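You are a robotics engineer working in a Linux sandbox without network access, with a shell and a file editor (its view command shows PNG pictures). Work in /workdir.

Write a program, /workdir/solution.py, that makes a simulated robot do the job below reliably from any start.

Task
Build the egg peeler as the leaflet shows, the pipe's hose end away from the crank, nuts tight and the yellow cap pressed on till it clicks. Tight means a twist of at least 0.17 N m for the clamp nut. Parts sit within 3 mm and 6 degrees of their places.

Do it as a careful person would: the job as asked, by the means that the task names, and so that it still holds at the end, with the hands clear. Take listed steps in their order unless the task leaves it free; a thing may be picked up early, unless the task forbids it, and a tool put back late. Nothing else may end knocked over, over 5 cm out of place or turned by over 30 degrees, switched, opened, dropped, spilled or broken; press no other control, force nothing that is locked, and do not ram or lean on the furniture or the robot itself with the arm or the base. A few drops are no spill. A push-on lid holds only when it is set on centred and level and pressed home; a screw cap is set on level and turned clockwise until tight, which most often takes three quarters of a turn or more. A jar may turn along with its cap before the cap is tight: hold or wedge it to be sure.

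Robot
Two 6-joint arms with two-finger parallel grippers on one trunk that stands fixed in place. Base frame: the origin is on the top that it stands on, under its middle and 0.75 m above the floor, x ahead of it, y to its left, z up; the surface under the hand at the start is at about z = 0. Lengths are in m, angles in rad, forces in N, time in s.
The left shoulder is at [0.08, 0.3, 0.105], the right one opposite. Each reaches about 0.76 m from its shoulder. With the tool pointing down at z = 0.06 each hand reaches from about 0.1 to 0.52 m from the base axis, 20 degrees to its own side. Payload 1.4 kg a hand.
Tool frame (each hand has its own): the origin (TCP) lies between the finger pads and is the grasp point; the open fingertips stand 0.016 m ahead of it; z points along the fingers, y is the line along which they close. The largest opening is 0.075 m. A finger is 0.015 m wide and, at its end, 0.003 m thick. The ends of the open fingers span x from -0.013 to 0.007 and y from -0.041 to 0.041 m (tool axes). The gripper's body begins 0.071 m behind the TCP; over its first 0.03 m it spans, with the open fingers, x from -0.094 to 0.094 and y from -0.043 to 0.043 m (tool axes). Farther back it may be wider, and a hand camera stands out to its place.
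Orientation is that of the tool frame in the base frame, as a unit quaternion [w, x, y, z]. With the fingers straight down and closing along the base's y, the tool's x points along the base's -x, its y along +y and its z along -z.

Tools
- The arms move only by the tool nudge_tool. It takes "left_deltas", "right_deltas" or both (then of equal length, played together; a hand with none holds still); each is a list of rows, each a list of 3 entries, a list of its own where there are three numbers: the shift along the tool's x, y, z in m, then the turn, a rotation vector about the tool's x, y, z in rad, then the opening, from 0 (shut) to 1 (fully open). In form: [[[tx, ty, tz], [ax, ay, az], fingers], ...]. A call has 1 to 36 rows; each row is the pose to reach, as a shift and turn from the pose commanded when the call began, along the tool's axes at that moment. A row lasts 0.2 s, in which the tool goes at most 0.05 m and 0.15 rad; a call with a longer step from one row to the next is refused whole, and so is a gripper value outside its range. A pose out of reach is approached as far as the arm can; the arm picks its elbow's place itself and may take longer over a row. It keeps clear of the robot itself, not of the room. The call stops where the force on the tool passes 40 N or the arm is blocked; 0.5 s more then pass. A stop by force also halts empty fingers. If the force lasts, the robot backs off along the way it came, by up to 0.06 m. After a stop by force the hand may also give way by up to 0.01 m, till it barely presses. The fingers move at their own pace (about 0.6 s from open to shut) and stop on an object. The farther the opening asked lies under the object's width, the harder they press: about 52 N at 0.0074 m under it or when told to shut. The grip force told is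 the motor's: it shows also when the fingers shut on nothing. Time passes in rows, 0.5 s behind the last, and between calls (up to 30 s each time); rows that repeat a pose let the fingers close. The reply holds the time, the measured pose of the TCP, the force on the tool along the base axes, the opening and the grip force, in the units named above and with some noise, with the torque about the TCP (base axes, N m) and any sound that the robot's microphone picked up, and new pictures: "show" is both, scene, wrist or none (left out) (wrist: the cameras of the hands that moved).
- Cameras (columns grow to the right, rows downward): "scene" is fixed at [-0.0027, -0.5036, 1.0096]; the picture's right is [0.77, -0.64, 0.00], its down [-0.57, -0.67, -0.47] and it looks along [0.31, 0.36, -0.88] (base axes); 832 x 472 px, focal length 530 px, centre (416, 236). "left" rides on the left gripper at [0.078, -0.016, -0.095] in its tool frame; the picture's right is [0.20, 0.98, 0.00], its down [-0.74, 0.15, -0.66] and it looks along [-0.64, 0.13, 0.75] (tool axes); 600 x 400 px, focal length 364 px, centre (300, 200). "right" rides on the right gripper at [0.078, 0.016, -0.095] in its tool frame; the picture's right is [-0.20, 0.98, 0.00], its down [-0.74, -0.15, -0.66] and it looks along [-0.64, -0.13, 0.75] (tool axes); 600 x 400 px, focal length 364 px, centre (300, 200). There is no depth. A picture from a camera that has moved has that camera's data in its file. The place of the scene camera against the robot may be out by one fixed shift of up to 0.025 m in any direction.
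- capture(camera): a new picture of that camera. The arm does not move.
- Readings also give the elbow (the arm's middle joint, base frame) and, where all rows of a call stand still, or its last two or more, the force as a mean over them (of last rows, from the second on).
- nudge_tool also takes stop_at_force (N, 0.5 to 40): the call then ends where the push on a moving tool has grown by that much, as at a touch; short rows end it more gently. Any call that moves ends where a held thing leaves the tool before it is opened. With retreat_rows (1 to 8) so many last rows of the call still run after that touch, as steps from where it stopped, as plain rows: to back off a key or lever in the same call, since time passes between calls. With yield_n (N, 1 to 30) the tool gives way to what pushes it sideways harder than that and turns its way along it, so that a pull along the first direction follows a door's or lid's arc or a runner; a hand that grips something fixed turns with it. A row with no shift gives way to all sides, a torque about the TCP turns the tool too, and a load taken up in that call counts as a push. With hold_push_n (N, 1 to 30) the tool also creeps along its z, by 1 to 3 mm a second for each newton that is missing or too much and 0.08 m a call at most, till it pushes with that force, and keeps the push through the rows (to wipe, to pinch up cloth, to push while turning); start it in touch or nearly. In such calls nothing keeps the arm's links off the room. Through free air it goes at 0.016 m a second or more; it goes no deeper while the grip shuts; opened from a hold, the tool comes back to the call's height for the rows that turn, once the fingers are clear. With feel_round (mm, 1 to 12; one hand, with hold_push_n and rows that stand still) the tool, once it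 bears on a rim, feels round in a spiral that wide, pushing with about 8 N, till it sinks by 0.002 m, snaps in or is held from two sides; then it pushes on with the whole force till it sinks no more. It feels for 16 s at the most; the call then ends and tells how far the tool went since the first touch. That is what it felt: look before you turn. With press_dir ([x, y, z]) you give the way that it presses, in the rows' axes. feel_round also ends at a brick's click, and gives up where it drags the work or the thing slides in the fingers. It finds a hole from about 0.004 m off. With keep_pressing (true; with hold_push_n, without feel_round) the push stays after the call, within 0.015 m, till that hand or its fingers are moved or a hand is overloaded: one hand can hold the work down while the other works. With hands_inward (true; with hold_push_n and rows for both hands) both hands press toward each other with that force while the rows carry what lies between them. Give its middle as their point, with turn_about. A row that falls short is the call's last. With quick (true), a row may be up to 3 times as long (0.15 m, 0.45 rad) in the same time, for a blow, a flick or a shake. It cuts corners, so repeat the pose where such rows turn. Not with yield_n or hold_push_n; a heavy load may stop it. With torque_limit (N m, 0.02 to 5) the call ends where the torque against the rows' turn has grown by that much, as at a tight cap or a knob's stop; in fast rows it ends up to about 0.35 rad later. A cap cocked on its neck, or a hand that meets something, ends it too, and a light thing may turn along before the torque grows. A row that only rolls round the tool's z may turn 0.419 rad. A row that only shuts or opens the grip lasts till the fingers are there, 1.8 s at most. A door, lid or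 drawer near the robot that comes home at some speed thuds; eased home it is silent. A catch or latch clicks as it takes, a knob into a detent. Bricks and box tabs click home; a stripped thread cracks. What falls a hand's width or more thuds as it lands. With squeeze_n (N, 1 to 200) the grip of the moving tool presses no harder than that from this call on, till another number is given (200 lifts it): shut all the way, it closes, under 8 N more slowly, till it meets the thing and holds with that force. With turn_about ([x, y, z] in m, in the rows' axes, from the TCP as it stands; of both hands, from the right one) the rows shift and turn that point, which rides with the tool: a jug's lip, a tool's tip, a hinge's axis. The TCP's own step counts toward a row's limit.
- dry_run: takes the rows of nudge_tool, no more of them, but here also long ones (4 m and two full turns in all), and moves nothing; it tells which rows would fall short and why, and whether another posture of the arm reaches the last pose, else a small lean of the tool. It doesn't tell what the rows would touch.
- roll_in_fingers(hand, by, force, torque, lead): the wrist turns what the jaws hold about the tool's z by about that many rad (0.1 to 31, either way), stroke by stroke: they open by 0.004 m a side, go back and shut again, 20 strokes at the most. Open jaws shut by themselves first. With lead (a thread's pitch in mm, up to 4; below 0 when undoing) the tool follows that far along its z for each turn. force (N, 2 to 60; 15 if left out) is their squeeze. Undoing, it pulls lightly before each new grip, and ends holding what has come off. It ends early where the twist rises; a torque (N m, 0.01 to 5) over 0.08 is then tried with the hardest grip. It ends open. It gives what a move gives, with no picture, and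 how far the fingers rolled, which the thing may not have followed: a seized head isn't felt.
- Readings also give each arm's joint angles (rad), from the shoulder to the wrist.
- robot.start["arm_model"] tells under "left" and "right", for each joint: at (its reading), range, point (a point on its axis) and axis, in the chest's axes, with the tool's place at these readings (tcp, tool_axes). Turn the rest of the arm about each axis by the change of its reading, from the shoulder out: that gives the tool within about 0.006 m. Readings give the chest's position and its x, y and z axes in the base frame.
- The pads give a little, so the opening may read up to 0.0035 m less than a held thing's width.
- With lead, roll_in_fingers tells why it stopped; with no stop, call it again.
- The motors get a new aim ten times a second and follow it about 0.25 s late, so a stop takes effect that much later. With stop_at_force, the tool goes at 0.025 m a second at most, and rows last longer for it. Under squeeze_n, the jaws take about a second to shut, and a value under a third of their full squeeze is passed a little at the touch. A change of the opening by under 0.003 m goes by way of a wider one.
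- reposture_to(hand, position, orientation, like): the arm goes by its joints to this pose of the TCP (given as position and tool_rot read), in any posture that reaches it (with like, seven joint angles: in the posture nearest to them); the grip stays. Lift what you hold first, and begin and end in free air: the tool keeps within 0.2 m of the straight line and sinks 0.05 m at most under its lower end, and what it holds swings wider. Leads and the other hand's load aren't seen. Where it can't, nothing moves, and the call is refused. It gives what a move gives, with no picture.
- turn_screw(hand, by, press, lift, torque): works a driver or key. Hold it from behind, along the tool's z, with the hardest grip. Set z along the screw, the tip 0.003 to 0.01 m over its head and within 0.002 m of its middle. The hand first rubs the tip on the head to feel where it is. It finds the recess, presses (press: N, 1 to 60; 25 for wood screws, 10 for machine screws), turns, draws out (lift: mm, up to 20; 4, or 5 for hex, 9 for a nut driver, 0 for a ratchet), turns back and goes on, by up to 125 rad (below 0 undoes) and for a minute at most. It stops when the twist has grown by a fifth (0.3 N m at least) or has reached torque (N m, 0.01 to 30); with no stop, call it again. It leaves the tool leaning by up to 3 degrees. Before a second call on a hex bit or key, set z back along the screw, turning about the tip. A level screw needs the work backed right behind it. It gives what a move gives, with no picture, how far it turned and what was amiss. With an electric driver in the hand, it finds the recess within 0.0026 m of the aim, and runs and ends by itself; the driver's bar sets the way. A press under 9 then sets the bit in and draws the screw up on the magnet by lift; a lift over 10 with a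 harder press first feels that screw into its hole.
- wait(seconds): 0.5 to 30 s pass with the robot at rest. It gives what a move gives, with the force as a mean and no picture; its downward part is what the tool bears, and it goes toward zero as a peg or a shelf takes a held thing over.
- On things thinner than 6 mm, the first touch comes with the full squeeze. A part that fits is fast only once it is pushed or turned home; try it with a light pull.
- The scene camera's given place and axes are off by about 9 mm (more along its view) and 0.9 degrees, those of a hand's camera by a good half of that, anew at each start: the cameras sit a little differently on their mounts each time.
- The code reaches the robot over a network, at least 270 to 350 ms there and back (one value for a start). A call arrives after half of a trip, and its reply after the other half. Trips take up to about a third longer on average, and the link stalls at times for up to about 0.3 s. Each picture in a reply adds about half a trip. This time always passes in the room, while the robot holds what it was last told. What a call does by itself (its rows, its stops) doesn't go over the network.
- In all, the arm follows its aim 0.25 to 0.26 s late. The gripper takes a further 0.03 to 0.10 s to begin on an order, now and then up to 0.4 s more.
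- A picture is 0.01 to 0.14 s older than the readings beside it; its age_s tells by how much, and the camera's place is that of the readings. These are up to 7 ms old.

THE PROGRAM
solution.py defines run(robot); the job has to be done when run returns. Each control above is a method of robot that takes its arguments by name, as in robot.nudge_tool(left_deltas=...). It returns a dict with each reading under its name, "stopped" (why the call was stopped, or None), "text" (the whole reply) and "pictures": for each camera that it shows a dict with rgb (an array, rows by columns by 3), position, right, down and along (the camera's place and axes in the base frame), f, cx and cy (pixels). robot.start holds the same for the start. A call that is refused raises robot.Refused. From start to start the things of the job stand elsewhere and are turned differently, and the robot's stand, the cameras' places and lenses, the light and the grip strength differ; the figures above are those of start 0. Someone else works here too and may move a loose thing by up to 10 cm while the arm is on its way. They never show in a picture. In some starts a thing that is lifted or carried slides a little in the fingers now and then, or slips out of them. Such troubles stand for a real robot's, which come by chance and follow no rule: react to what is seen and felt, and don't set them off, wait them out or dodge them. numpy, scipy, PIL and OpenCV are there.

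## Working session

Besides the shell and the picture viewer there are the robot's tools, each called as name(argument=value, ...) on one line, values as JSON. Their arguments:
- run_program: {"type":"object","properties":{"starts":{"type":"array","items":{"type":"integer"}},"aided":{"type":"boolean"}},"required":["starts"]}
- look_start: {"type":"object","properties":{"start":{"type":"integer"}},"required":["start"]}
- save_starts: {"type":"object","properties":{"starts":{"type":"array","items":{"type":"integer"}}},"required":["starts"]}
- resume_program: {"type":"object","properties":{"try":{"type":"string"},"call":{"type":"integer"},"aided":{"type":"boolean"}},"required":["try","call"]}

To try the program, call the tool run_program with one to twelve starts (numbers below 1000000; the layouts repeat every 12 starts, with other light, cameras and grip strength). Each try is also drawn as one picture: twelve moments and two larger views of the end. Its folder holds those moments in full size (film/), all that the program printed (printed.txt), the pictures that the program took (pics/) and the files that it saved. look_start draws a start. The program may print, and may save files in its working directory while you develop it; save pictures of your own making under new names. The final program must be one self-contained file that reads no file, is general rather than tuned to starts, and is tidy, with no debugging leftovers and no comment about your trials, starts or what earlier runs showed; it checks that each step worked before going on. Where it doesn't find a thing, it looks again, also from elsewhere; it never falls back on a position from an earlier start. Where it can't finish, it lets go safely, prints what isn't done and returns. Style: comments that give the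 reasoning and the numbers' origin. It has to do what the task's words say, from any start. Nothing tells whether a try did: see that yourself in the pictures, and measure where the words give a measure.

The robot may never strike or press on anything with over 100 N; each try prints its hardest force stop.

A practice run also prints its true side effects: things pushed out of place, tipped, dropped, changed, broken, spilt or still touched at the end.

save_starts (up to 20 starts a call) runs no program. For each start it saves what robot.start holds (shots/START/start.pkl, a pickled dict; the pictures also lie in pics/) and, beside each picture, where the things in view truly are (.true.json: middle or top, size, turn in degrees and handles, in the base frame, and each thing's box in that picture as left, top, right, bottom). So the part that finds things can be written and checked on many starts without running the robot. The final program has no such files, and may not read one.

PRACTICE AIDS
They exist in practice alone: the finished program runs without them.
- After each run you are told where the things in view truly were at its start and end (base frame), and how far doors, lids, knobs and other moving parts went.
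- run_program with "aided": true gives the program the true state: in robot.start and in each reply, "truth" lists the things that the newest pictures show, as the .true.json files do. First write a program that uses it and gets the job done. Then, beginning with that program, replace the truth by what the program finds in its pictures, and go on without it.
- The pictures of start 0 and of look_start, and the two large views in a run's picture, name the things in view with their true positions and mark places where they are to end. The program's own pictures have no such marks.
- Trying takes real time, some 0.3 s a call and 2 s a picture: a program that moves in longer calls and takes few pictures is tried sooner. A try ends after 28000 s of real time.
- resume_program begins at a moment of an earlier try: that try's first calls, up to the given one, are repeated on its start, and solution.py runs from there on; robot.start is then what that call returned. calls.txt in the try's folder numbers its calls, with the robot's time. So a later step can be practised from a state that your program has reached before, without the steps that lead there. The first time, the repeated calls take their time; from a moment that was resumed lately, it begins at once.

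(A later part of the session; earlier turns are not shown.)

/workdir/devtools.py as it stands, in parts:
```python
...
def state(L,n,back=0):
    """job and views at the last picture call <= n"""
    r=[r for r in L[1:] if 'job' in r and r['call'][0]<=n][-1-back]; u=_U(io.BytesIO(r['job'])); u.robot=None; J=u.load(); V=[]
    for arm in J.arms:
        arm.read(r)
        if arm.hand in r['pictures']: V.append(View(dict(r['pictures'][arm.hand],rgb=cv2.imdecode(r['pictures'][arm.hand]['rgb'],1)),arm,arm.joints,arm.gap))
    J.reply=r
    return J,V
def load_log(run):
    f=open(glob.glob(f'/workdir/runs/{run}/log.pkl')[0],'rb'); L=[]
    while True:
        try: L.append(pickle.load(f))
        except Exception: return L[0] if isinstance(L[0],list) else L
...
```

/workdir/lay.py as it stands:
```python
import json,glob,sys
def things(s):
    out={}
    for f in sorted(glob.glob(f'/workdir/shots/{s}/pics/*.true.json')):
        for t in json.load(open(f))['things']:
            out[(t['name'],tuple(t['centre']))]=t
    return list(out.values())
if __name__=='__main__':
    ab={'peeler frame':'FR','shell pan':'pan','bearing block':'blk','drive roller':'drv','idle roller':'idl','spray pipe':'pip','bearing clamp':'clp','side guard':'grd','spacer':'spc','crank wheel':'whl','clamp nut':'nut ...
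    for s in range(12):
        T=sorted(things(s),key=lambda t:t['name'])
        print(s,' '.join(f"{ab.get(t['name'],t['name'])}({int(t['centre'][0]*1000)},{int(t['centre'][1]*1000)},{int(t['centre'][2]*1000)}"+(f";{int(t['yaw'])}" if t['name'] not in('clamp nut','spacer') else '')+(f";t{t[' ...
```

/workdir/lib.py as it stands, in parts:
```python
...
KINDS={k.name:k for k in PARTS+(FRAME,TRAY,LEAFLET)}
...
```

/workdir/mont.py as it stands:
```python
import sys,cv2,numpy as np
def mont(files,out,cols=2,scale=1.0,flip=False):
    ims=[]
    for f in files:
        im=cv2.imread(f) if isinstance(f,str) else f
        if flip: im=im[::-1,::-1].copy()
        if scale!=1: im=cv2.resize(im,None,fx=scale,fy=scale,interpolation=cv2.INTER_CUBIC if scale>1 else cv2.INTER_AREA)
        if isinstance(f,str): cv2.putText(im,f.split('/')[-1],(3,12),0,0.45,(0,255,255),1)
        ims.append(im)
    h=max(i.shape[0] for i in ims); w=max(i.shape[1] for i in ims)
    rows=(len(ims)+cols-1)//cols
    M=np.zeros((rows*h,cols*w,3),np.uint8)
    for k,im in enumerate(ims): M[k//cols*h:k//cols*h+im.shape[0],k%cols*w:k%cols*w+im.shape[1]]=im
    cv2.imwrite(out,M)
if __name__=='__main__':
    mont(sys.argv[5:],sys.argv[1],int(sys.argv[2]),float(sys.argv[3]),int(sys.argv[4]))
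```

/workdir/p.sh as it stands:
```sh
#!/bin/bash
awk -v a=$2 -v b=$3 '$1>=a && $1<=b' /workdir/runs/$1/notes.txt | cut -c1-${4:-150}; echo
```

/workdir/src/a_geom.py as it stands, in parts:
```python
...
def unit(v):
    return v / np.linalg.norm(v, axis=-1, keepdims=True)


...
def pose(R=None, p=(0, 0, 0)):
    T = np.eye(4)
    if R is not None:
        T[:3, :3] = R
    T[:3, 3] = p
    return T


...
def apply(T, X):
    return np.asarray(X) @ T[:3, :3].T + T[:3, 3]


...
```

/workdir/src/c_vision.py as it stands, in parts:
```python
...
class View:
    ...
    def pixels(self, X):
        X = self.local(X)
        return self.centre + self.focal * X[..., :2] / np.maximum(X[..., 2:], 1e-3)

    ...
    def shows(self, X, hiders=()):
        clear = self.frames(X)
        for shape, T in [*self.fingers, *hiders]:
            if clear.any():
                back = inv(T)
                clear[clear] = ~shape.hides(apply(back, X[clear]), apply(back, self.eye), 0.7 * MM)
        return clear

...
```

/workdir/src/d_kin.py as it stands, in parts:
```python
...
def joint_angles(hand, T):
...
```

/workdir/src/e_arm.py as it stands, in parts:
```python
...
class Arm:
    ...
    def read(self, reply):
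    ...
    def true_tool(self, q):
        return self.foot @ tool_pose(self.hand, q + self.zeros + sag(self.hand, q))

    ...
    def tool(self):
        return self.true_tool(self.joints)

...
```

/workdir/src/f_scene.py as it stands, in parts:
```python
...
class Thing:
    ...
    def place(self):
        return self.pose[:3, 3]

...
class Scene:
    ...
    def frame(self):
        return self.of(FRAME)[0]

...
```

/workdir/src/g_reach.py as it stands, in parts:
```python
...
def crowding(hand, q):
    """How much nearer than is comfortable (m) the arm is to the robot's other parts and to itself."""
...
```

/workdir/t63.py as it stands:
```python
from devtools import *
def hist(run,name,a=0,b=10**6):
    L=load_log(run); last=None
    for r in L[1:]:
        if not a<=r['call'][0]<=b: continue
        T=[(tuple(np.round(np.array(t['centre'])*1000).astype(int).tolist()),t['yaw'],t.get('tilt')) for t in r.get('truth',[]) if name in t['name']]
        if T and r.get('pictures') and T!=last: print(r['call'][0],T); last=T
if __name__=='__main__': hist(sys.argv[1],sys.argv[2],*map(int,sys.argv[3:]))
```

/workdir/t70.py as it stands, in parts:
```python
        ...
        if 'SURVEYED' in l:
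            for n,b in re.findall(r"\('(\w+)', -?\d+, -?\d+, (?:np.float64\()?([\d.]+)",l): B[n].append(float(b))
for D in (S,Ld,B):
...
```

View /workdir/v/a.png

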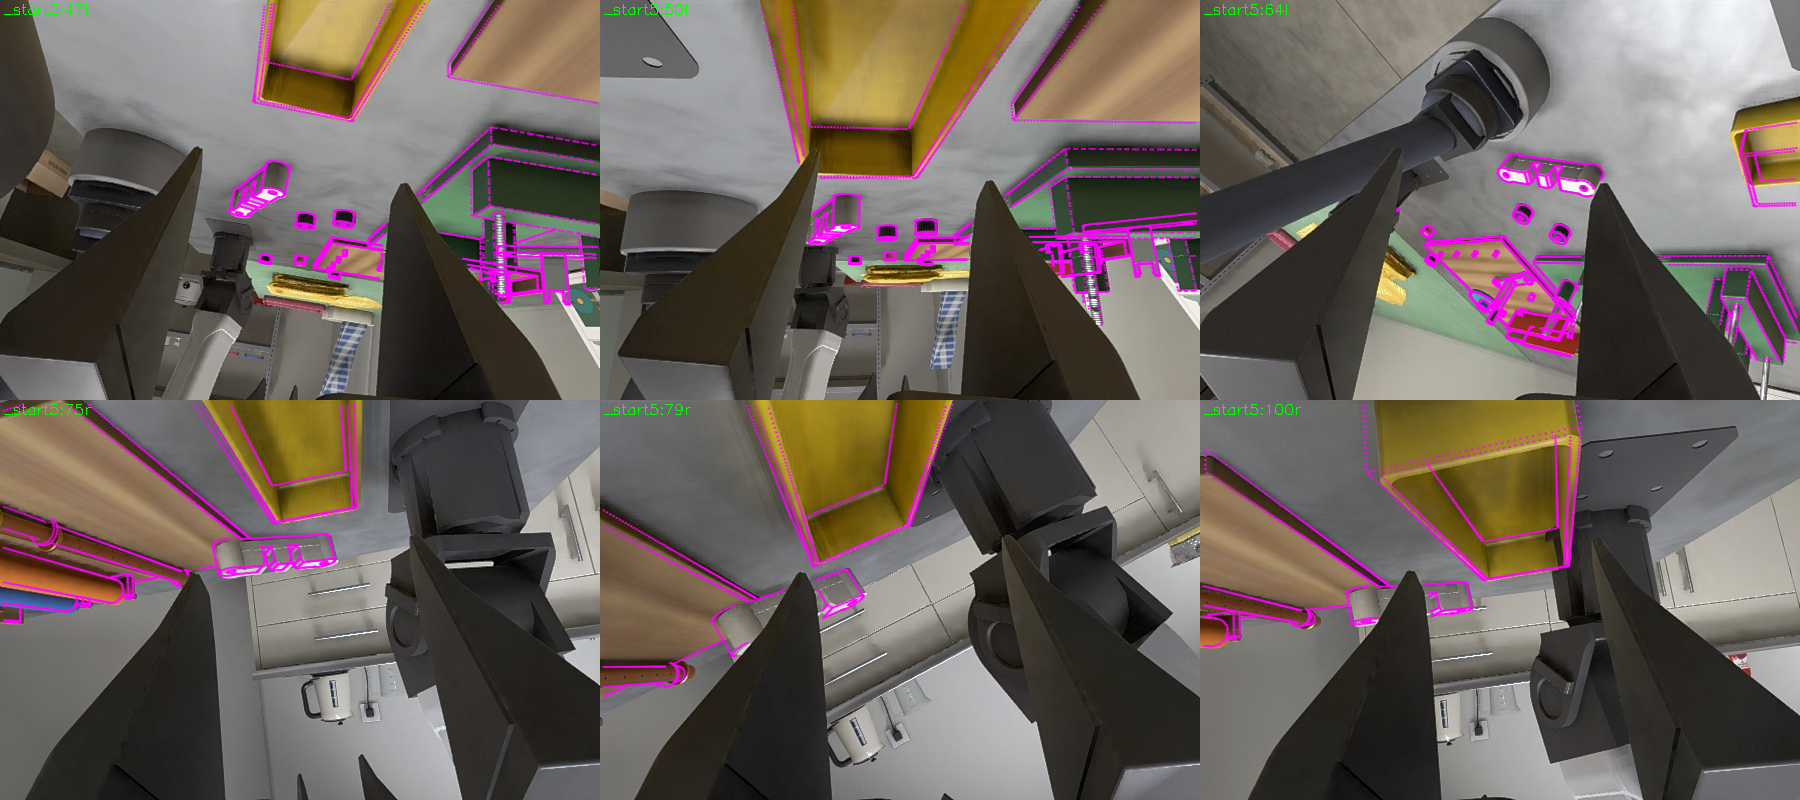

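```bash
cd /workdir && cat > t90.py <<'E'
from devtools import *
run=sys.argv[1]; L=load_log(run); kind=KINDS[sys.argv[2]]; hand=sys.argv[3]; a,b=map(int,sys.argv[4:6])
J,_=state(L,b); arm=[x for x in J.arms if x.hand==hand][0]; th=min(J.scene.of(kind),key=lambda t:np.linalg.norm(t.place-arm.tool[:3,3]))
for r in L[1:]:
    if a<=r['call'][0]<=b+6 and 't' in r:
        arm.read(r); P=inv(th.pose)@arm.tool
        print(r['call'][0],r['call'][1][:5],[v[0] for k,v in r['call'][2].items() if 'deltas' in k],'tcp',(P[:3,3]/MM).round(1),'tip',(apply(P,np.array([0,0,16*MM]))/MM).round(1),'y',P[:3,1].round(2),'gap %.1f'%(arm.gap/MM),'F',np.round(arm.force,0),'crowd %.0f'%(crowding(hand,arm.joints)/MM),(r.get('stopped') or '')[:50])
E
python t90.py 032_start5 "shell pan" left 47 50; python t90.py 032_start5 "shell pan" right 76 79; cat src/e_arm.py
```

```text
47 nudge [1] tcp [-23.6   4.1  82.4] tip [-31.6   4.1  68.6] y [ 0.01 -1.    0.  ] gap 75.0 F [ 1.  0. -0.] crowd -15 
48 nudge [1] tcp [-24.5   4.9  82.2] tip [-32.5   4.9  68.4] y [ 0.01 -1.   -0.  ] gap 63.1 F [0. 0. 0.] crowd -15 
49 nudge [5] tcp [-27.9  -9.9  38.6] tip [-36.6 -12.3  25.4] y [ 0.   -0.98  0.18] gap 63.1 F [ 1. -0.  0.] crowd -4 
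50 nudge [1] tcp [-27.9  -9.9  38.6] tip [-36.6 -12.3  25.4] y [ 0.01 -0.98  0.18] gap 63.1 F [0. 1. 0.] crowd -4 
51 nudge [3] tcp [-27.7  -8.2  33.3] tip [-36.3 -10.2  20. ] y [-0.01 -0.99  0.15] gap 63.1 F [ 0. -1. -0.] crowd -5 
52 nudge [8] tcp [-25.2  -2.    9. ] tip [-33.3  -2.1  -4.8] y [-0.   -1.    0.01] gap 63.1 F [-0. -0.  1.] crowd -8 
53 nudge [3] tcp [-24.4  -1.2   7.5] tip [-32.5  -1.2  -6.3] y [-0. -1. -0.] gap 63.1 F [ 0. -1.  0.] crowd -7 
54 nudge [1] tcp [-25.4  -0.3   8. ] tip [-33.6  -0.3  -5.8] y [ 0. -1.  0.] gap 1.7 F [ 0. -0. -0.] crowd -6 
55 nudge [3] tcp [-25.7  -0.    8. ] tip [-33.9   0.   -5.8] y [-0.01 -1.   -0.  ] gap 1.7 F [1. 1. 1.] crowd -6 
56 nudge [1] tcp [-25.5  -0.2   8. ] tip [-33.7  -0.2  -5.8] y [-0. -1. -0.] gap 8.0 F [-1. -0. -1.] crowd -6 
76 nudge [1] tcp [-33.4  -2.8  83.2] tip [-23.1  -2.7  70.9] y [-0.01  1.    0.  ] gap 70.3 F [-0. -1. -0.] crowd -33 
77 nudge [10] tcp [12.3 -6.7 55.2] tip [21.6  0.3 44.3] y [-0.28  0.9   0.33] gap 70.3 F [-1. -0.  1.] crowd -25 
78 repos [] tcp [12.3 -6.7 55.1] tip [21.6  0.3 44.2] y [-0.28  0.9   0.33] gap 70.3 F [-1. -0. -1.] crowd -25 
79 nudge [1] tcp [12.3 -6.7 55.1] tip [21.6  0.3 44.1] y [-0.28  0.9   0.33] gap 70.3 F [ 0. -1. -1.] crowd -25 
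80 nudge [3] tcp [12.1 -5.6 46.5] tip [21.4  1.5 35.5] y [-0.28  0.9   0.33] gap 70.3 F [-0. -0. -0.] crowd -19 
81 nudge [5] tcp [13.  -5.4 21.4] tip [22.2  1.6 10.4] y [-0.29  0.9   0.33] gap 70.3 F [ 0. -0. -1.] crowd -6 
82 nudge [3] tcp [12.4 -5.6 20.2] tip [21.7  1.4  9.3] y [-0.28  0.9   0.33] gap 70.3 F [-0.  1.  1.] crowd -5 
83 nudge [3] tcp [13.  -5.7 18.9] tip [22.3  1.3  8. ] y [-0.28  0.9   0.33] gap 70.3 F [1. 0. 1.] crowd -5 
84 nudge [1] tcp [15.  -7.2 17.4] tip [24.4 -0.3  6.4] y [-0.28  0.9   0.33] gap 3.9 F [-2.  0.  2.] crowd -6 
85 nudge [3] tcp [16.7 -9.5 17.8] tip [26.2 -3.   6.7] y [-0.26  0.91  0.31] gap 3.3 F [-2.  1.  0.] crowd -8 


# ---------------------------------------------------------------- one arm and its calibration

def sag(hand, q):
    """How far the joints give under the arm's weight, unseen by the motors. The masses (kg) are
    estimates; the give (degrees per N m) was fitted to camera measurements along with them."""
    shoulder, elbow, pitch, wrist = np.moveaxis(skeleton(hand, q), -2, 0)
    T = tool_pose(hand, q)
    gripper = T[..., :3, 3] + T[..., :3, :3] @ np.array([-0.04, 0, -0.11])
    masses = [((shoulder + elbow) / 2, 1.0), ((elbow + pitch) / 2, 1.0), (wrist, 0.6), (gripper, 0.9)]
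    outward = turns(2, q[..., 0])[..., :3, 0]
    moments = [sum(mass * ((X - joint) * outward).sum(-1) for X, mass in masses[k:])
               for k, joint in enumerate((shoulder, elbow, pitch))]
    twist = np.cross(gripper - wrist, -0.9 * EZ)
    yaw_axis = (turns(2, q[..., 0]) @ turns(1, q[..., 1:4].sum(-1)))[..., :3, 0]
    moments += [(twist * yaw_axis).sum(-1), (twist * T[..., :3, 2]).sum(-1)]
    return np.stack([0 * moments[0], *moments], -1) * 9.8 * DEG * np.array([0, 0.08, 0.07, 0.24, 1.18, 2.7])


# What is calibrated for each arm, and how much it is expected to be off: the zeros of the six
# joints, the camera's mount (shift and turn), and the shift and tilt of the arm's foot.
ERROR_SPREAD = np.r_[np.array([0.5, 0.4, 0.4, 3, 2.2, 3]) * DEG, [0.5 * MM] * 3, [0.25 * DEG] * 3,
                     [2.5 * MM] * 3, [0.35 * DEG] * 2]
FOOT_TILT = np.array([0, -1.2 * DEG])  # the part of that tilt which every calibration finds
STIFFNESS = np.array([80, 80, 80, 10, 10, 10])  # N m per rad: a joint's torque over its lag behind the aim


class Arm:
    """The state of one arm. `joints` and `aim` are in the motors' terms, which are some degrees
    off; `true_tool` and `joints_for` translate between those and true poses."""

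    def __init__(self, hand, start):
        self.hand = hand
        self.read(start)
        self.aim = self.reading  # where the tool is meant to be
        self.order = self.reading  # what the robot has been told to that end
        self.unsure = False  # whether a stop or a push may have left the robot's own aim off that
        self.first_joints = self.joints
        self.measured_mount = camera_mount(hand)
        self.set_errors(np.zeros(len(ERROR_SPREAD)))
        self.opening = 1.0
        self.load = None  # the thing in the fingers
        self.hold = None  # its pose in the tool frame
        self.width = 0.0  # the opening at which they closed on it
        self.spare = 0.0  # how much wider they can open there
        self.taken_at = None  # the tool's pose when they closed
        self.setbacks = []  # tool poses at which something did not work

    def read(self, reply):
        w, x, y, z = reply[self.hand + "_tool_rot"]
        R = Rotation.from_quat([x, y, z, w]).as_matrix()
        picture = reply.get("pictures", {}).get(self.hand)
        if picture is not None:  # the camera's axes are told with one more digit than the tool's
            axes = np.transpose([picture["right"], picture["down"], picture["along"]])
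            R = Rotation.from_matrix(axes).as_matrix() @ camera_mount(self.hand)[:3, :3].T
        self.reading = pose(R, reply[self.hand + "_position"])
        self.joints = joint_angles(self.hand, self.reading)
        self.motors = reply[self.hand + "_joint angles"]
        self.gap = reply[self.hand + "_finger_gap"]
        self.force = np.array(reply[self.hand + "_contact_force"])
        self.torque = np.array(reply[self.hand + "_wrist_torque"])

    def set_errors(self, errors):
        self.errors = errors
        errors = errors * ERROR_SPREAD
        self.zeros = errors[:6]
        self.mount = nudged(self.measured_mount, errors[6:12])
        self.foot = pose(rot(np.r_[FOOT_TILT + errors[15:], 0]))
        # The readings are true, within millimetres, for the TCP in its starting posture.
        off = tool_pose(self.hand, self.first_joints) - self.true_tool(self.first_joints)
        self.foot[:3, 3] = off[:3, 3] + errors[12:15]

    def true_tool(self, q):
        return self.foot @ tool_pose(self.hand, q + self.zeros + sag(self.hand, q))

    def joints_for(self, T):
        q = joint_angles(self.hand, inv(self.foot) @ T) - self.zeros
        return q - sag(self.hand, q)

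    def lead(self, q, force, point):
        """How far the joints' aims have to be from the postures q for a point of the tool to push
        with that force. Just aiming beyond it would also push sideways, as the wrist is soft."""
        X = tool_pose(self.hand, q[..., None, :] + 1e-3 * np.eye(7, 6)) @ np.r_[point, 1]
        return (X[..., :6, :3] - X[..., 6:, :3]) @ force / 1e-3 / STIFFNESS

    def orders(self, aims):
        """What to tell the robot for the tool to get to these poses; it doesn't know of the load."""
        if not (self.load and self.load.kind.weight):
            return aims
        q = joint_angles(self.hand, aims)
        return tool_pose(self.hand, q + self.lead(q, self.load.kind.weight * EZ, self.hold[:3, 3]))

    def ease(self, q):
        """The joints' ends hold both for what the motors count and for where the joints truly
        stand; the latter may use 0.02 of the 0.035 rad that the stated ranges keep in hand."""
        return np.minimum(ease(q), ease(joint_angles(self.hand, self.true_tool(q))) + 0.02)

    @property
    def tool(self):
        return self.true_tool(self.joints)

    def reluctance(self, tools):
        """A cost for poses within some 3 cm and 15 degrees of one that has failed, or under it."""
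        cost = np.zeros(len(tools))
        for T in self.setbacks:
            scale = np.array([[0.37, 0.37, 0.37, size] for size in (0.03, 0.03, 0.15)])
            apart = (((tools - T)[:, :3] / scale) ** 2).sum((1, 2))
            cost += 5 * np.exp(-apart)
        return cost

    @property
    def grips(self):
        """Whether shut fingers have anything between them; the thinnest part is 3.8 mm."""
        return self.gap > 1.2 * MM

    def held(self, view):
        """The load as something that hides part of a view."""
        return [(self.load.shape, view.tool @ self.hold)] if self.load else []

    def load_points(self):
        return None if self.load is None else apply(self.hold, self.load.shape.edges[::4, :3])


Sighting = namedtuple("Sighting", "arm joints seen weight")


def sighting(view, match):
    """The frame as one picture shows it."""
    # 0.4 mm and 0.12 degrees are what the model of the arm leaves unexplained.
    variance = np.linalg.inv(match.certainty + leeway(30, 30, 6, 10)) \
        + np.linalg.inv(leeway(0.4, 0.4, 0.12, 0.12))
    weight = np.linalg.cholesky(np.linalg.inv(variance)).T
    return Sighting(view.arm, view.joints, inv(view.pose) @ match.pose, weight)


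def calibrate(arms, sightings):
    """Find the arms' errors with which all sightings agree on where the frame stands, flat on the
    table, and return that place. Weights fall with the residual, so that a wrong sighting
    does little harm."""
    joints, seen, weights = (np.array([getattr(s, name) for s in sightings])
                             for name in ("joints", "seen", "weight"))
    n = len(ERROR_SPREAD) * len(arms)

    def frame_poses(x):
        found = np.zeros_like(seen)
        for arm, errors in zip(arms, np.split(x[:n], len(arms))):
            arm.set_errors(errors)
            own = np.array([s.arm is arm for s in sightings])
            found[own] = arm.true_tool(joints[own]) @ arm.mount @ seen[own]
        return found

    def residuals(x):
        found = frame_poses(x)
        off = np.c_[found[:, :3, 3] - [*x[n:n + 2] * MM, 0], rotvec(found[:, :3, :3] @ rot(-EZ * x[-1] * DEG))]
        return np.r_[(weights @ off[..., None]).ravel(), x[:n]]

    x = np.concatenate([arm.errors for arm in arms])
    first = frame_poses(x)[0]
    x = np.r_[x, first[:2, 3] / MM, heading(first[:, 0]) / DEG]
    for round_ in range(7):
        r = residuals(x)
        if round_ < 2:
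            J = np.transpose([(residuals(x + 0.01 * e) - r) / 0.01 for e in np.eye(len(x))])
        worst = np.linalg.norm(r[:-n].reshape(-1, 6), axis=1)
        w = np.r_[np.repeat(1 / (1 + (worst / 4) ** 2 * (round_ > 0)), 6), np.ones(n)]
        x = x - np.linalg.solve((J.T * w) @ J, (J.T * w) @ r)
    frame_poses(x)
    return shift(*x[-3:-1] * MM) @ turn(EZ, x[-1] * DEG)
```

```bash
cd /workdir && ./p.sh 032_start28 44 100 | sed 's/np.float64//g' | cut -c1-700 | grep -v "  frame\|  off"; python t63.py 032_start28 "shell pan" 1 110 2>&1 | cut -c1-200 | head -10; ./p.sh 032_start8 52 106 | cut -c1-200
```

```text
60 262 SURVEYED [('frame', 384, 2, 0.0), ('leaflet', 552, 10, (0.65)), ('tray', 380, 310, (0.74)), ('tray', 381, -318, (
66 285  study shell pan ['l', 'l'] 0.70 [-0.1 -1.4 -1.9 1.1 0.8 0.1] [304, 349]
68 294  see shell pan left 0.67 0.51 [0.7 0.3 1.0 0.0 0.0 0.1] [0.9 -2.2 0.0]
68 294 PICK shell pan left 1.45 [191.0 278.7 19.0] [-10.8 0.0 8.1] [2.1 -2.9 -9.3] False
71 298  see shell pan left 0.13 0.52 [-7.2 -2.8 -1.6 0.0 0.0 -0.1] [-2.7 6.8 -0.1]
71 298 TROUBLE the shell pan has moved
79 323  study shell pan ['l', 'l'] 0.24 [-25.5 28.3 -1.6 -6.9 2.7 -0.6] [302, 274]
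79 323 TROUBLE the shell pan is not where it was
90 366  study shell pan ['l', 'l'] 0.63 [-0.3 -2.2 -4.9 -0.3 0.8 -0.3] [352, 343]
93 382  see shell pan left 0.59 0.66 [0.6 0.2 2.2 -0.0 0.0 0.2] [-1.0 2.8 -0.0]
93 382 PICK shell pan left 5.04 [158.0 326.3 13.2] [-28.3 0.0 9.5] [-1.7 4.7 -8.7] [180.0 60.0 14.0]
96 387  see shell pan left 0.55 0.69 [0.1 0.0 0.8 -0.0 0.0 -0.0] [-1.0 2.7 0.0]
99 393  gap 53.10 54.00 off [-0.2 0.5 0.1 -0.0 -0.1 -0.0]

2 [((190, 279, 19), 111.0, 6)]
71 [((157, 328, 14), 109.0, 0)]
103 [((178, 58, 61), -128.0, 4)]
105 [((177, 57, 29), -129.0, 2)]
54 254  gap 53.60 54.00 off [-0.1 -1.1 -0.9 -0.1 -0.2 -0.1]
57 264   load 0.51 0.72 [-0.1 -0.2 -0.6 -0.0 -0.5 -0.3] [0.7 -0.0 -0.1]
59 268   frame 0.75 0.31 [0.1 1.0 -0.3 -0.1 0.1 0.2]
61 272   load 0.51 0.72 [0.0 -0.0 0.1 0.0 -0.0 0.0] [0.7 -0.0 -0.1]
61 272   frame 0.83 0.07 [-0.3 -0.2 -0.1 0.0 -0.0 -0.1]
63 275   off [-0.1 0.1 -0.3 0.1 0.1 0.2]
66 280  down [1.3 0.6 64.3 -0.3 -0.5 0.2] [-1.0 0.2 3.0] 
67 281   load 0.52 0.72 [0.0 -0.0 0.0 -0.0 -0.1 -0.0] [0.7 -0.0 -0.1]
72 290  down [2.2 0.3 65.0 -0.3 0.1 0.2] [-0.7 0.8 3.9] 
73 291   load 0.52 0.72 [0.0 0.0 0.0 -0.0 -0.1 -0.1] [0.7 -0.0 -0.1]
79 301  down [-1.8 1.1 65.5 0.0 -0.2 0.3] [0.1 -0.4 2.6] 
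80 302   load 0.52 0.72 [-0.0 -0.0 -0.0 0.0 0.1 0.1] [0.7 -0.0 -0.1]
91 322  down [0.1 1.9 29.1 0.1 0.0 0.1] [-0.3 -1.1 4.9] 
92 323   load 0.55 0.75 [0.0 0.2 0.0 0.1 2.8 0.4] [-0.9 -0.0 0.2]
103 342  down [0.7 -1.9 -0.0 0.1 0.2 0.3] [-0.3 -0.9 1.9] 
104 343   load 0.54 0.71 [-0.1 0.1 -0.3 -0.0 -0.2 -0.1] [0.7 0.0 -0.2]
```

```bash
cd /workdir && ./p.sh 032_start3 735 790 | cut -c1-230; cat mock.py
```

```text
737 2144   load 0.76 0.65 [0.1 -0.2 0.2 -0.0 -0.2 -0.0] [0.0 0.0 0.0]
737 2144   frame 0.52 0.45 [-0.0 0.7 -0.2 0.0 -0.2 0.1]
740 2149   load 0.76 0.64 [0.1 -0.1 -0.0 -0.0 0.2 -0.0] [0.0 0.0 0.0]
740 2149   frame 0.49 0.42 [0.0 0.1 -0.1 0.0 -0.1 -0.0]
744 2155   off [0.7 -0.0 2.1 0.1 -0.1 0.0]
749 2163  down [0.5 -0.6 -0.1 -0.1 0.4 -0.0] [0.6 0.0 4.3] 
750 2164   load 0.81 0.64 [-0.2 -0.1 0.2 -0.0 -0.1 -0.0] [0.0 0.0 0.0]
754 2171   frame 0.50 0.48 [-0.0 -0.7 -0.3 0.0 -0.0 -0.1]
754 2171  seated clamp nut 0.70 1.00 [0.1 0.1 -0.6 0.2 0.4 0.0]
754 2171 TURN right 60.00 [3.2 2.8 -9.1] [-3.9 5.1 11.6]
757 2180   frame 0.69 0.14 [-0.0 -0.3 0.2 -0.0 0.2 0.1]
765 2194    settle [-2.6 -0.9 -2.3 -0.4 0.6 0.1] [5.2 6.6 10.3 9.9 -0.5 -2.2] [0.3 0.6 0.7] [-0.4 0.3 -0.2] 
765 2194 TROUBLE the hand does not get where it should
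767 2198 TURN right 37.50 [4.0 1.4 -9.1] [-1.7 6.2 11.6]
770 2204   frame 0.53 0.27 [-0.1 -0.3 0.0 0.2 0.2 0.3]
778 2218    stroke 37.05 [-0.2 5.2 -0.5] 21.60 0.04 
780 2223    stroke 37.24 [0.3 3.4 -0.7] 22.00 0.01 
782 2228    stroke 36.65 [0.4 3.3 -0.4] 21.20 0.01 
784 2232    stroke 36.62 [0.1 4.4 -0.5] 20.50 0.05 
786 2236    stroke 36.97 [0.7 4.1 -0.5] 20.60 0.02 

from devtools import *
import lay
class Mock:
    class Refused(Exception): pass
    def __init__(s,n):
        s.start=pickle.load(open(f'/workdir/shots/{n}/start.pkl','rb')); s.cmd={}; s.gap={}; s.t=0; s.n=0; s.strokes=0; s.presses=0; s.fail=set()
        for h in HANDS: s.cmd[h]=Arm(h,s.start).reading; s.gap[h]=0.075
    def reposture_to(s,hand,position,orientation,like):
        s.cmd[hand]=pose(Rotation.from_quat(np.roll(orientation,-1)).as_matrix(),position); return s.nudge_tool()
    def dry_run(s,**k): return {'text':'ok'}
    def nudge_tool(s,show='none',**k):
        r={'stopped':None,'pictures':{}}; s.n+=1; s.t+=0.85
        for h in HANDS:
            rows=k.get(h+'_deltas')
            if rows:
                assert len(rows)<=36; s.t+=0.2*len(rows)
                P=np.array([np.eye(4)]+[pose(rot(a),p) for p,a,o in rows]); m=3 if k.get('quick') else 1
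                if (strides(P)*0.94).max()>m: raise s.Refused(f'step {strides(P).max():.2f} row {strides(P).argmax()} of {len(rows)}')
                s.cmd[h]=s.cmd[h]@P[-1]; o=rows[-1][2]*0.075
                if o>0: s.gap[h]=o; s.__dict__['o'+h]=o
                else:
                    f=sys._getframe(4); s.gap[h]=f.f_locals['carry'].width-0.001 if f.f_code.co_name=='pick' else s.gap[h] if s.gap[h]<s.__dict__.get('o'+h,0) else max(s.__dict__.get('o'+h,0)-0.0095,0)
                if 'torque_limit' in k:
                    s.strokes+=1
                    if s.strokes>=3: r['stopped']='torque'; s.cmd[h]=s.cmd[h]@inv(P[-1])
                    if s.strokes==4: s.strokes=0
                if any(f.name=='press_home' for f in traceback.extract_stack()): r['heard']='snap'
                if show!='none': r['pictures'][h]={'rgb':np.full((400,600,3),128,np.uint8),'f':364,'cx':300,'cy':200}; C=s.cmd[h]@camera_mount(h); r['pictures'][h].update(right=C[:3,0],down=C[:3,1],along=C[:3,2])
            x,y,z,w=Rotation.from_matrix(s.cmd[h][:3,:3]).as_quat()
            r.update({h+'_tool_rot':[w,x,y,z],h+'_position':s.cmd[h][:3,3].copy(),h+'_finger_gap':s.gap[h],h+'_contact_force':[0,0,0],h+'_wrist_torque':[0,0,0],h+'_joint angles':[0]*7})
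        return r
def fakefit(view,shape,T,prior,blurs=0,hiders=(),expected=None): return Match(T,0.7,view.edges_of(shape,T,hiders,300)[1],np.eye(6)*1e6)
def scene_of(J,s):
    f=f'/workdir/runs/009_start{s}/things.pkl'; sc=J.scene
    TR=truths(pickle.load(open(f'/workdir/runs/009_start{s}/log.pkl','rb')))+lay.things(s); TR=list({(t['name'],*np.round(t['centre'],2)):t for t in TR}.values())
    get=lambda n:[t for t in TR if t['name']==n]
    fr=get('peeler frame')[0]; sc.things.append(Thing(FRAME,shift(*fr['centre'][:2])@turn(EZ,fr['yaw']*DEG)))
    g=min(get('side guard'),key=lambda t:t['centre'][0])['centre']; sc.things.append(Thing(LEAFLET,shift(g[0]+0.12,g[1]+0.27))); d=get('drive roller')[0]
    t=Thing(TRAY,shift(g[0]-0.055,g[1]-0.05)); t.shape=FITTED_TRAYS['right']; sc.things.append(t)
    Td=shift(*d['centre'])@turn(EZ,d['yaw']*DEG)@shift(x=-0.014); t=Thing(TRAY,laid_flat(Td@turn(EZ,np.pi/2)@shift(0.011,-0.012))); t.shape=FITTED_TRAYS['left']; sc.things.append(t)
    for k in PARTS:
        for t in get(k.name):
            c={'bearing clamp':(0,0,12),'crank wheel':(0,0,10)}.get(k.name,(OFF.get(k.name,0),0,0))
            R=turn(EZ,t['yaw']*DEG)@turn(EY,np.pi/2*(t['tilt']>70 and k in (NUT,SPACER,CAP)))
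            th=Thing(k,shift(*t['centre'])@R@shift(*-np.array(c)*MM),1)
            if sc.missing([k]) and not any(th.overlaps(o) for o in sc.of(k)): sc.things.append(th)
    lack=[k.name for k in sc.missing(PARTS)]
    for k in sc.missing(PARTS):
        while sc.missing([k]): sc.things.append(Thing(k,J.stops(k,J.relief(),k.rests[0])[2],1))
    return lack
if __name__=='__main__':
  lib.fit=fakefit; lib.slid=lambda v,s,T,*a:T; lib.rate=lambda v,k,T,h,b,p:fakefit(v,k.shape,T,p,b,h); lib.Lookout.seek=lambda s,k,p:None
  def _push(s,arm,T,force,place=None):
    if not np.isfinite(arm.lead(arm.joints_for(T),force,np.zeros(3))).all(): print('NANPUSH')
    return s.aim_at(arm,arm.joints_for(T),0.18)
  lib.Rig.push=_push; lib.Arm.orders=lambda s,a:a
  for s in map(int,sys.argv[2:]):
    R=Mock(s); J=Job(R); t0=time.time(); print('==',s,'lack',scene_of(J,s)); out=[]
    def nt(*a):
        if sys.argv[1]=='v' and not a[0].startswith(' ') or sys.argv[1]=='vv': note(*a)
        if a[0]=='PICK': out.append(f"{a[1].split()[-1][:3]}{a[2][0].upper()}{a[3]:.0f}"+('>' if a[-1] is not False else ''))
        if a[0]=='TURN': out.append(f"t{a[1][0]}{a[2]}")
        if a[0]=='TROUBLE':
            out.append(f"!{a[1]}"[:60])
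            if sys.argv[1]!='q': short_trace(a[1]); globals()['TB']=a[1].__traceback__; raise KeyboardInterrupt
    lib.note=nt
    for steps in STAGES:
        try: J.build(steps)
        except Trouble as e: out.append('FAIL')
        except KeyboardInterrupt:
            while TB.tb_next: TB=TB.tb_next
            v=TB.tb_frame.f_locals
            if 'near' in v: k=(v['near']-v['allowed']).min(1).argmax(); note(v['arm'].hand,v['start'],v['goal'],v['near'][k]/MM,len(v['near']),v['tools'][k,[0,-1],:3,3]/MM)
            break
    J.stand_clear() if sys.argv[1]=='q' else 0; print(' '.join(k for k,_ in itertools.groupby(out)),'| t',int(R.t),'calls',R.n,'cpu',int(time.time()-t0),flush=True)
```

```bash
cd /workdir && cat > t91.py <<'E'
from devtools import *
run=sys.argv[1]; L=load_log(run); hand=sys.argv[2]; a,b=map(int,sys.argv[3:5])
J,_=state(L,a); arm=[x for x in J.arms if x.hand==hand][0]; F=J.scene.frame.pose
for r in L[1:]:
    if a<=r['call'][0]<=b and 't' in r:
        arm.read(r); P=inv(F)@arm.tool; A=inv(F)@arm.true_tool(joint_angles(hand,r['aims'][hand]))
        print(r['call'][0],r['call'][1][:5],[v[0] for k,v in r['call'][2].items() if 'deltas' in k],'prev aim',(A[:3,3]/MM).round(1),'tcp',(P[:3,3]/MM).round(1),'z',P[:3,2].round(2),'y',P[:3,1].round(2),'gap %.1f'%(arm.gap/MM),'F',np.round(arm.force@F[:3,:3],1),(r.get('stopped') or '')[:50])
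E
python t91.py 032_start3 right 757 778
```

```text
757 nudge [1] prev aim [ 44.1 -40.7 134.7] tcp [ 44.2 -40.3 136.3] z [ 0.06 -0.42 -0.91] y [0.99 0.13 0.  ] gap 29.3 F [-0.9  0.4  0.2] 
758 nudge [11] prev aim [ 44.1 -40.7 134.7] tcp [ 40.6 -41.2 129.3] z [ 0.26 -0.34 -0.91] y [ 0.79  0.61 -0.  ] gap 29.3 F [ 0.1  1.7 -1. ] 
759 repos [] prev aim [ 40.9 -42.1 126.7] tcp [ 41.4 -41.9 128.5] z [ 0.26 -0.34 -0.91] y [ 0.79  0.61 -0.  ] gap 29.3 F [-0.2 -0.1 -0.2] 
760 nudge [3] prev aim [ 40.9 -42.1 126.7] tcp [ 41.7 -42.1 125.3] z [ 0.26 -0.33 -0.91] y [0.79 0.61 0.  ] gap 29.3 F [ 1.  -2.2  0.3] 
761 nudge [5] prev aim [ 40.7 -42.2 123.8] tcp [ 43.  -45.3 105.8] z [ 0.26 -0.34 -0.9 ] y [ 0.79  0.61 -0.  ] gap 29.3 F [ 1.2 -1.3  2.1] 
762 nudge [3] prev aim [ 40.4 -42.1 103.9] tcp [ 42.8 -45.5 106.1] z [ 0.26 -0.35 -0.9 ] y [ 0.79  0.61 -0.  ] gap 29.3 F [ 0.7 -2.6  1.1] 
763 nudge [3] prev aim [ 39.6 -40.5 103.8] tcp [ 41.6 -44.6 107.1] z [ 0.26 -0.34 -0.9 ] y [0.79 0.61 0.  ] gap 29.3 F [ 0.1  0.9 -0.4] 
764 nudge [3] prev aim [ 39.3 -39.6 103.6] tcp [ 43.2 -43.8 106.9] z [ 0.26 -0.34 -0.9 ] y [ 0.79  0.61 -0.  ] gap 29.4 F [-0.  -0.4  1.4] 
765 nudge [3] prev aim [ 39.8 -39.5 102.9] tcp [ 41.7 -44.7 107. ] z [ 0.26 -0.34 -0.9 ] y [0.79 0.61 0.  ] gap 29.0 F [ 0.6 -0.3  0.7] 
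766 nudge [3] prev aim [ 39.2 -39.9 102.7] tcp [ 43.1 -45.7 106.9] z [ 0.26 -0.34 -0.9 ] y [ 0.79  0.61 -0.  ] gap 29.4 F [-0.3  0.4 -0.7] 
767 nudge [6] prev aim [ 41.7 -44.7 107. ] tcp [ 43.2 -45.9 137.8] z [ 0.27 -0.35 -0.9 ] y [ 0.79  0.61 -0.  ] gap 29.4 F [-0.9  0.7 -0.9] 
768 nudge [14] prev aim [ 43.1 -45.8 136.9] tcp [ 46.  -41.5 138.5] z [-0.05 -0.42 -0.91] y [ 0.99 -0.13  0.01] gap 29.4 F [-1.1 -0.1  0.4] 
769 repos [] prev aim [ 45.7 -40.9 134.7] tcp [ 45.2 -40.3 133.7] z [-0.05 -0.41 -0.91] y [ 0.99 -0.13  0.  ] gap 29.4 F [ 1.6 -0.4  1.2] 
770 nudge [1] prev aim [ 45.7 -40.9 134.7] tcp [ 45.2 -40.3 133.5] z [-0.05 -0.41 -0.91] y [ 0.99 -0.13  0.  ] gap 29.4 F [-0.6  0.5  0.4] 
771 nudge [10] prev aim [ 45.7 -40.9 134.7] tcp [ 43.3 -40.  127.3] z [ 0.12 -0.4  -0.91] y [0.96 0.27 0.01] gap 29.4 F [-2.   4.1 -1.7] 
772 nudge [3] prev aim [ 42.7 -41.  126.7] tcp [ 42.5 -41.1 126.7] z [ 0.12 -0.4  -0.91] y [0.96 0.26 0.01] gap 29.4 F [ 0.3  0.3 -0.6] 
773 nudge [3] prev aim [ 42.4 -41.4 124.5] tcp [ 42.8 -40.4 124.5] z [ 0.11 -0.4  -0.91] y [0.96 0.27 0.  ] gap 29.4 F [ 0.8 -0.6  0.5] 
774 nudge [4] prev aim [ 42.7 -41.1 123.7] tcp [ 42.9 -41.5 101.5] z [ 0.11 -0.39 -0.91] y [0.96 0.26 0.  ] gap 29.4 F [0.5 0.2 0. ] 
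775 nudge [3] prev aim [ 42.7 -41.3 104.3] tcp [ 42.8 -41.  102. ] z [ 0.11 -0.39 -0.91] y [0.96 0.26 0.  ] gap 29.4 F [0.3 0.1 0.1] 
776 nudge [3] prev aim [ 42.6 -40.8 106.1] tcp [ 43.4 -41.8 103.2] z [ 0.12 -0.4  -0.91] y [0.96 0.27 0.01] gap 29.4 F [0.7 0.1 0.3] 
777 nudge [3] prev aim [ 42.6 -40.8 106.8] tcp [ 42.7 -40.5 105. ] z [ 0.12 -0.4  -0.91] y [0.96 0.27 0.01] gap 29.4 F [-0.1  1.  -0.2] 
778 nudge [6] prev aim [ 42.3 -40.4 106.5] tcp [ 47.9 -40.6 104.5] z [-0.15 -0.38 -0.91] y [ 0.93 -0.37 -0.  ] gap 21.6 F [-3.8  5.4 -0.7] 
```

```bash
cd /workdir && grep -n "nut" runs/032_start3/notes.txt | grep -v SURVEYED | cut -d: -f2- | cut -c1-170 | head -60; ls runs | grep "start0$\|start12$\|start3$"
```

```text
645 1905  study clamp nut ['r', 'r'] 0.74 [-0.5 -1.3 -0.2 -0.7 0.4 0.0] [273, 287]
647 1913  see clamp nut right 0.82 1.00 [0.6 2.0 1.1 -0.0 0.0 0.0] [0.0 0.0 0.0]
647 1913 PICK clamp nut right 1.26 [302.2 -316.3 17.1] [-0.9 -1.6 11.0] [1.7 3.0 -9.4] False
651 1920  see clamp nut right 0.85 1.00 [0.3 -0.5 0.6 -0.0 0.0 -0.0] [0.0 0.0 0.0]
669 1952  seated clamp nut 0.77 1.00 [0.3 0.3 1.6 -0.1 0.4 0.0]
686 2009  study clamp nut ['r', 'r'] 0.67 [-0.8 -1.0 -0.3 1.4 0.7 0.0] [308, 338]
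688 2014  see clamp nut right 0.77 1.00 [-0.3 0.4 0.8 0.0 0.0 -0.0] [0.0 0.0 0.0]
688 2014 PICK clamp nut right 1.57 [379.5 -605.4 7.8] [0.1 0.0 11.2] [1.5 0.9 -9.8] False
691 2019  see clamp nut right 0.78 1.00 [0.5 -0.2 0.5 -0.0 0.0 -0.0] [0.0 0.0 0.0]
709 2052  seated clamp nut 0.73 1.00 [0.0 -0.1 -0.3 -0.3 0.2 -0.0]
725 2108  study clamp nut ['r', 'r'] 0.73 [-0.1 -1.0 0.5 0.7 -0.5 0.0] [284, 290]
727 2117  see clamp nut right 0.73 1.00 [-0.4 1.1 1.3 0.0 0.0 -0.0] [0.0 0.0 0.0]
727 2117 PICK clamp nut right 2.87 [257.7 -583.5 9.5] [1.9 3.3 10.5] [-2.5 -4.3 -8.7] False
730 2124  see clamp nut right 0.71 1.00 [1.8 -1.2 -0.0 0.0 0.0 0.0] [0.0 0.0 0.0]
754 2171  seated clamp nut 0.70 1.00 [0.1 0.1 -0.6 0.2 0.4 0.0]
792 2258  study clamp nut ['r', 'r'] 0.64 [-0.8 -0.3 0.2 0.9 -0.0 1.1] [279, 293]
794 2269  see clamp nut right 0.85 0.40 [-0.5 -1.1 -0.2 0.0 -0.0 0.0] [0.0 0.0 0.0]
794 2269 PICK clamp nut right 5.84 [343.7 -563.0 11.4] [9.1 -2.3 -10.2] [-2.8 -6.3 -7.3] False
798 2279  see clamp nut right 0.55 1.00 [0.1 -0.8 0.0 0.0 -0.0 -0.0] [0.0 0.0 0.0]
819 2318  seated clamp nut 0.66 1.00 [0.1 -1.2 -4.0 -0.0 -0.1 0.0]
822 2324  seated clamp nut 0.76 1.00 [-0.6 0.3 -4.9 0.1 -0.8 0.0]
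822 2324 TROUBLE the clamp nut is not down on its seat
827 2333  study clamp nut ['r', 'r'] 0.63 [0.8 -1.4 -1.2 0.1 0.9 -0.0] [268, 252]
829 2338  see clamp nut right 0.76 0.92 [0.2 -0.4 0.0 0.0 -0.0 -0.0] [0.0 0.0 0.0]
829 2338 PICK clamp nut right 1.25 [507.8 -223.9 93.1] [2.3 4.0 6.8] [3.1 -1.5 -9.4] False
832 2344  see clamp nut right 0.69 0.93 [0.2 0.1 -0.0 -0.0 0.0 -0.0] [0.0 0.0 0.0]
002_start0
003_start0
009_start0
009_start3
012_start0
026_start0
027_start0
028_start0
030_start0
032_start3
```

```bash
cd /workdir && cat > t92.py <<'E'
from devtools import *
import mont
run=sys.argv[1]; L=load_log(run); ims=[]; kind=NUT
for n in map(int,sys.argv[2:]):
    J,V=state(L,n)
    for v in V:
        arm=v.arm
        if arm.load: T=v.tool@arm.hold
        else:
            C=[t for t in J.scene.of(kind) if v.shows(t.place[None])[0]]
            if not C: continue
            T=min(C,key=lambda t:np.linalg.norm(t.place-arm.tool[:3,3])+(abs(t.pose[2,2])>0.5)*float(os.environ.get('LY',0))).pose
        d=np.linalg.norm(v.eye-T[:3,3]); u=v.pixels(T[None,:3,3])[0]; s=int(0.02*364/d)
        rgb=cv2.imdecode(J.reply['pictures'][arm.hand]['rgb'],1)[...,::-1].copy()
        im=cv2.resize(cv2.getRectSubPix(rgb,(2*s,2*s),(float(u[0]),float(u[1]))),(300,300),interpolation=cv2.INTER_CUBIC)
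        im=np.uint8(255*(im/255.)**0.55); c=T[:3,2]@unit(v.eye-T[:3,3])
        cv2.putText(im,f'{J.reply["call"][0]} d{d*100:.0f} c{c:.2f}',(3,14),0,0.5,(0,255,0),1); ims.append(im)
mont.mont(ims[:18],'v/a.png',6)
E
python t92.py 032_start3 647 651 659 662 688 691 699 790 792 794 798 805 808 811 819 829 832
```

```text
(no output)
```

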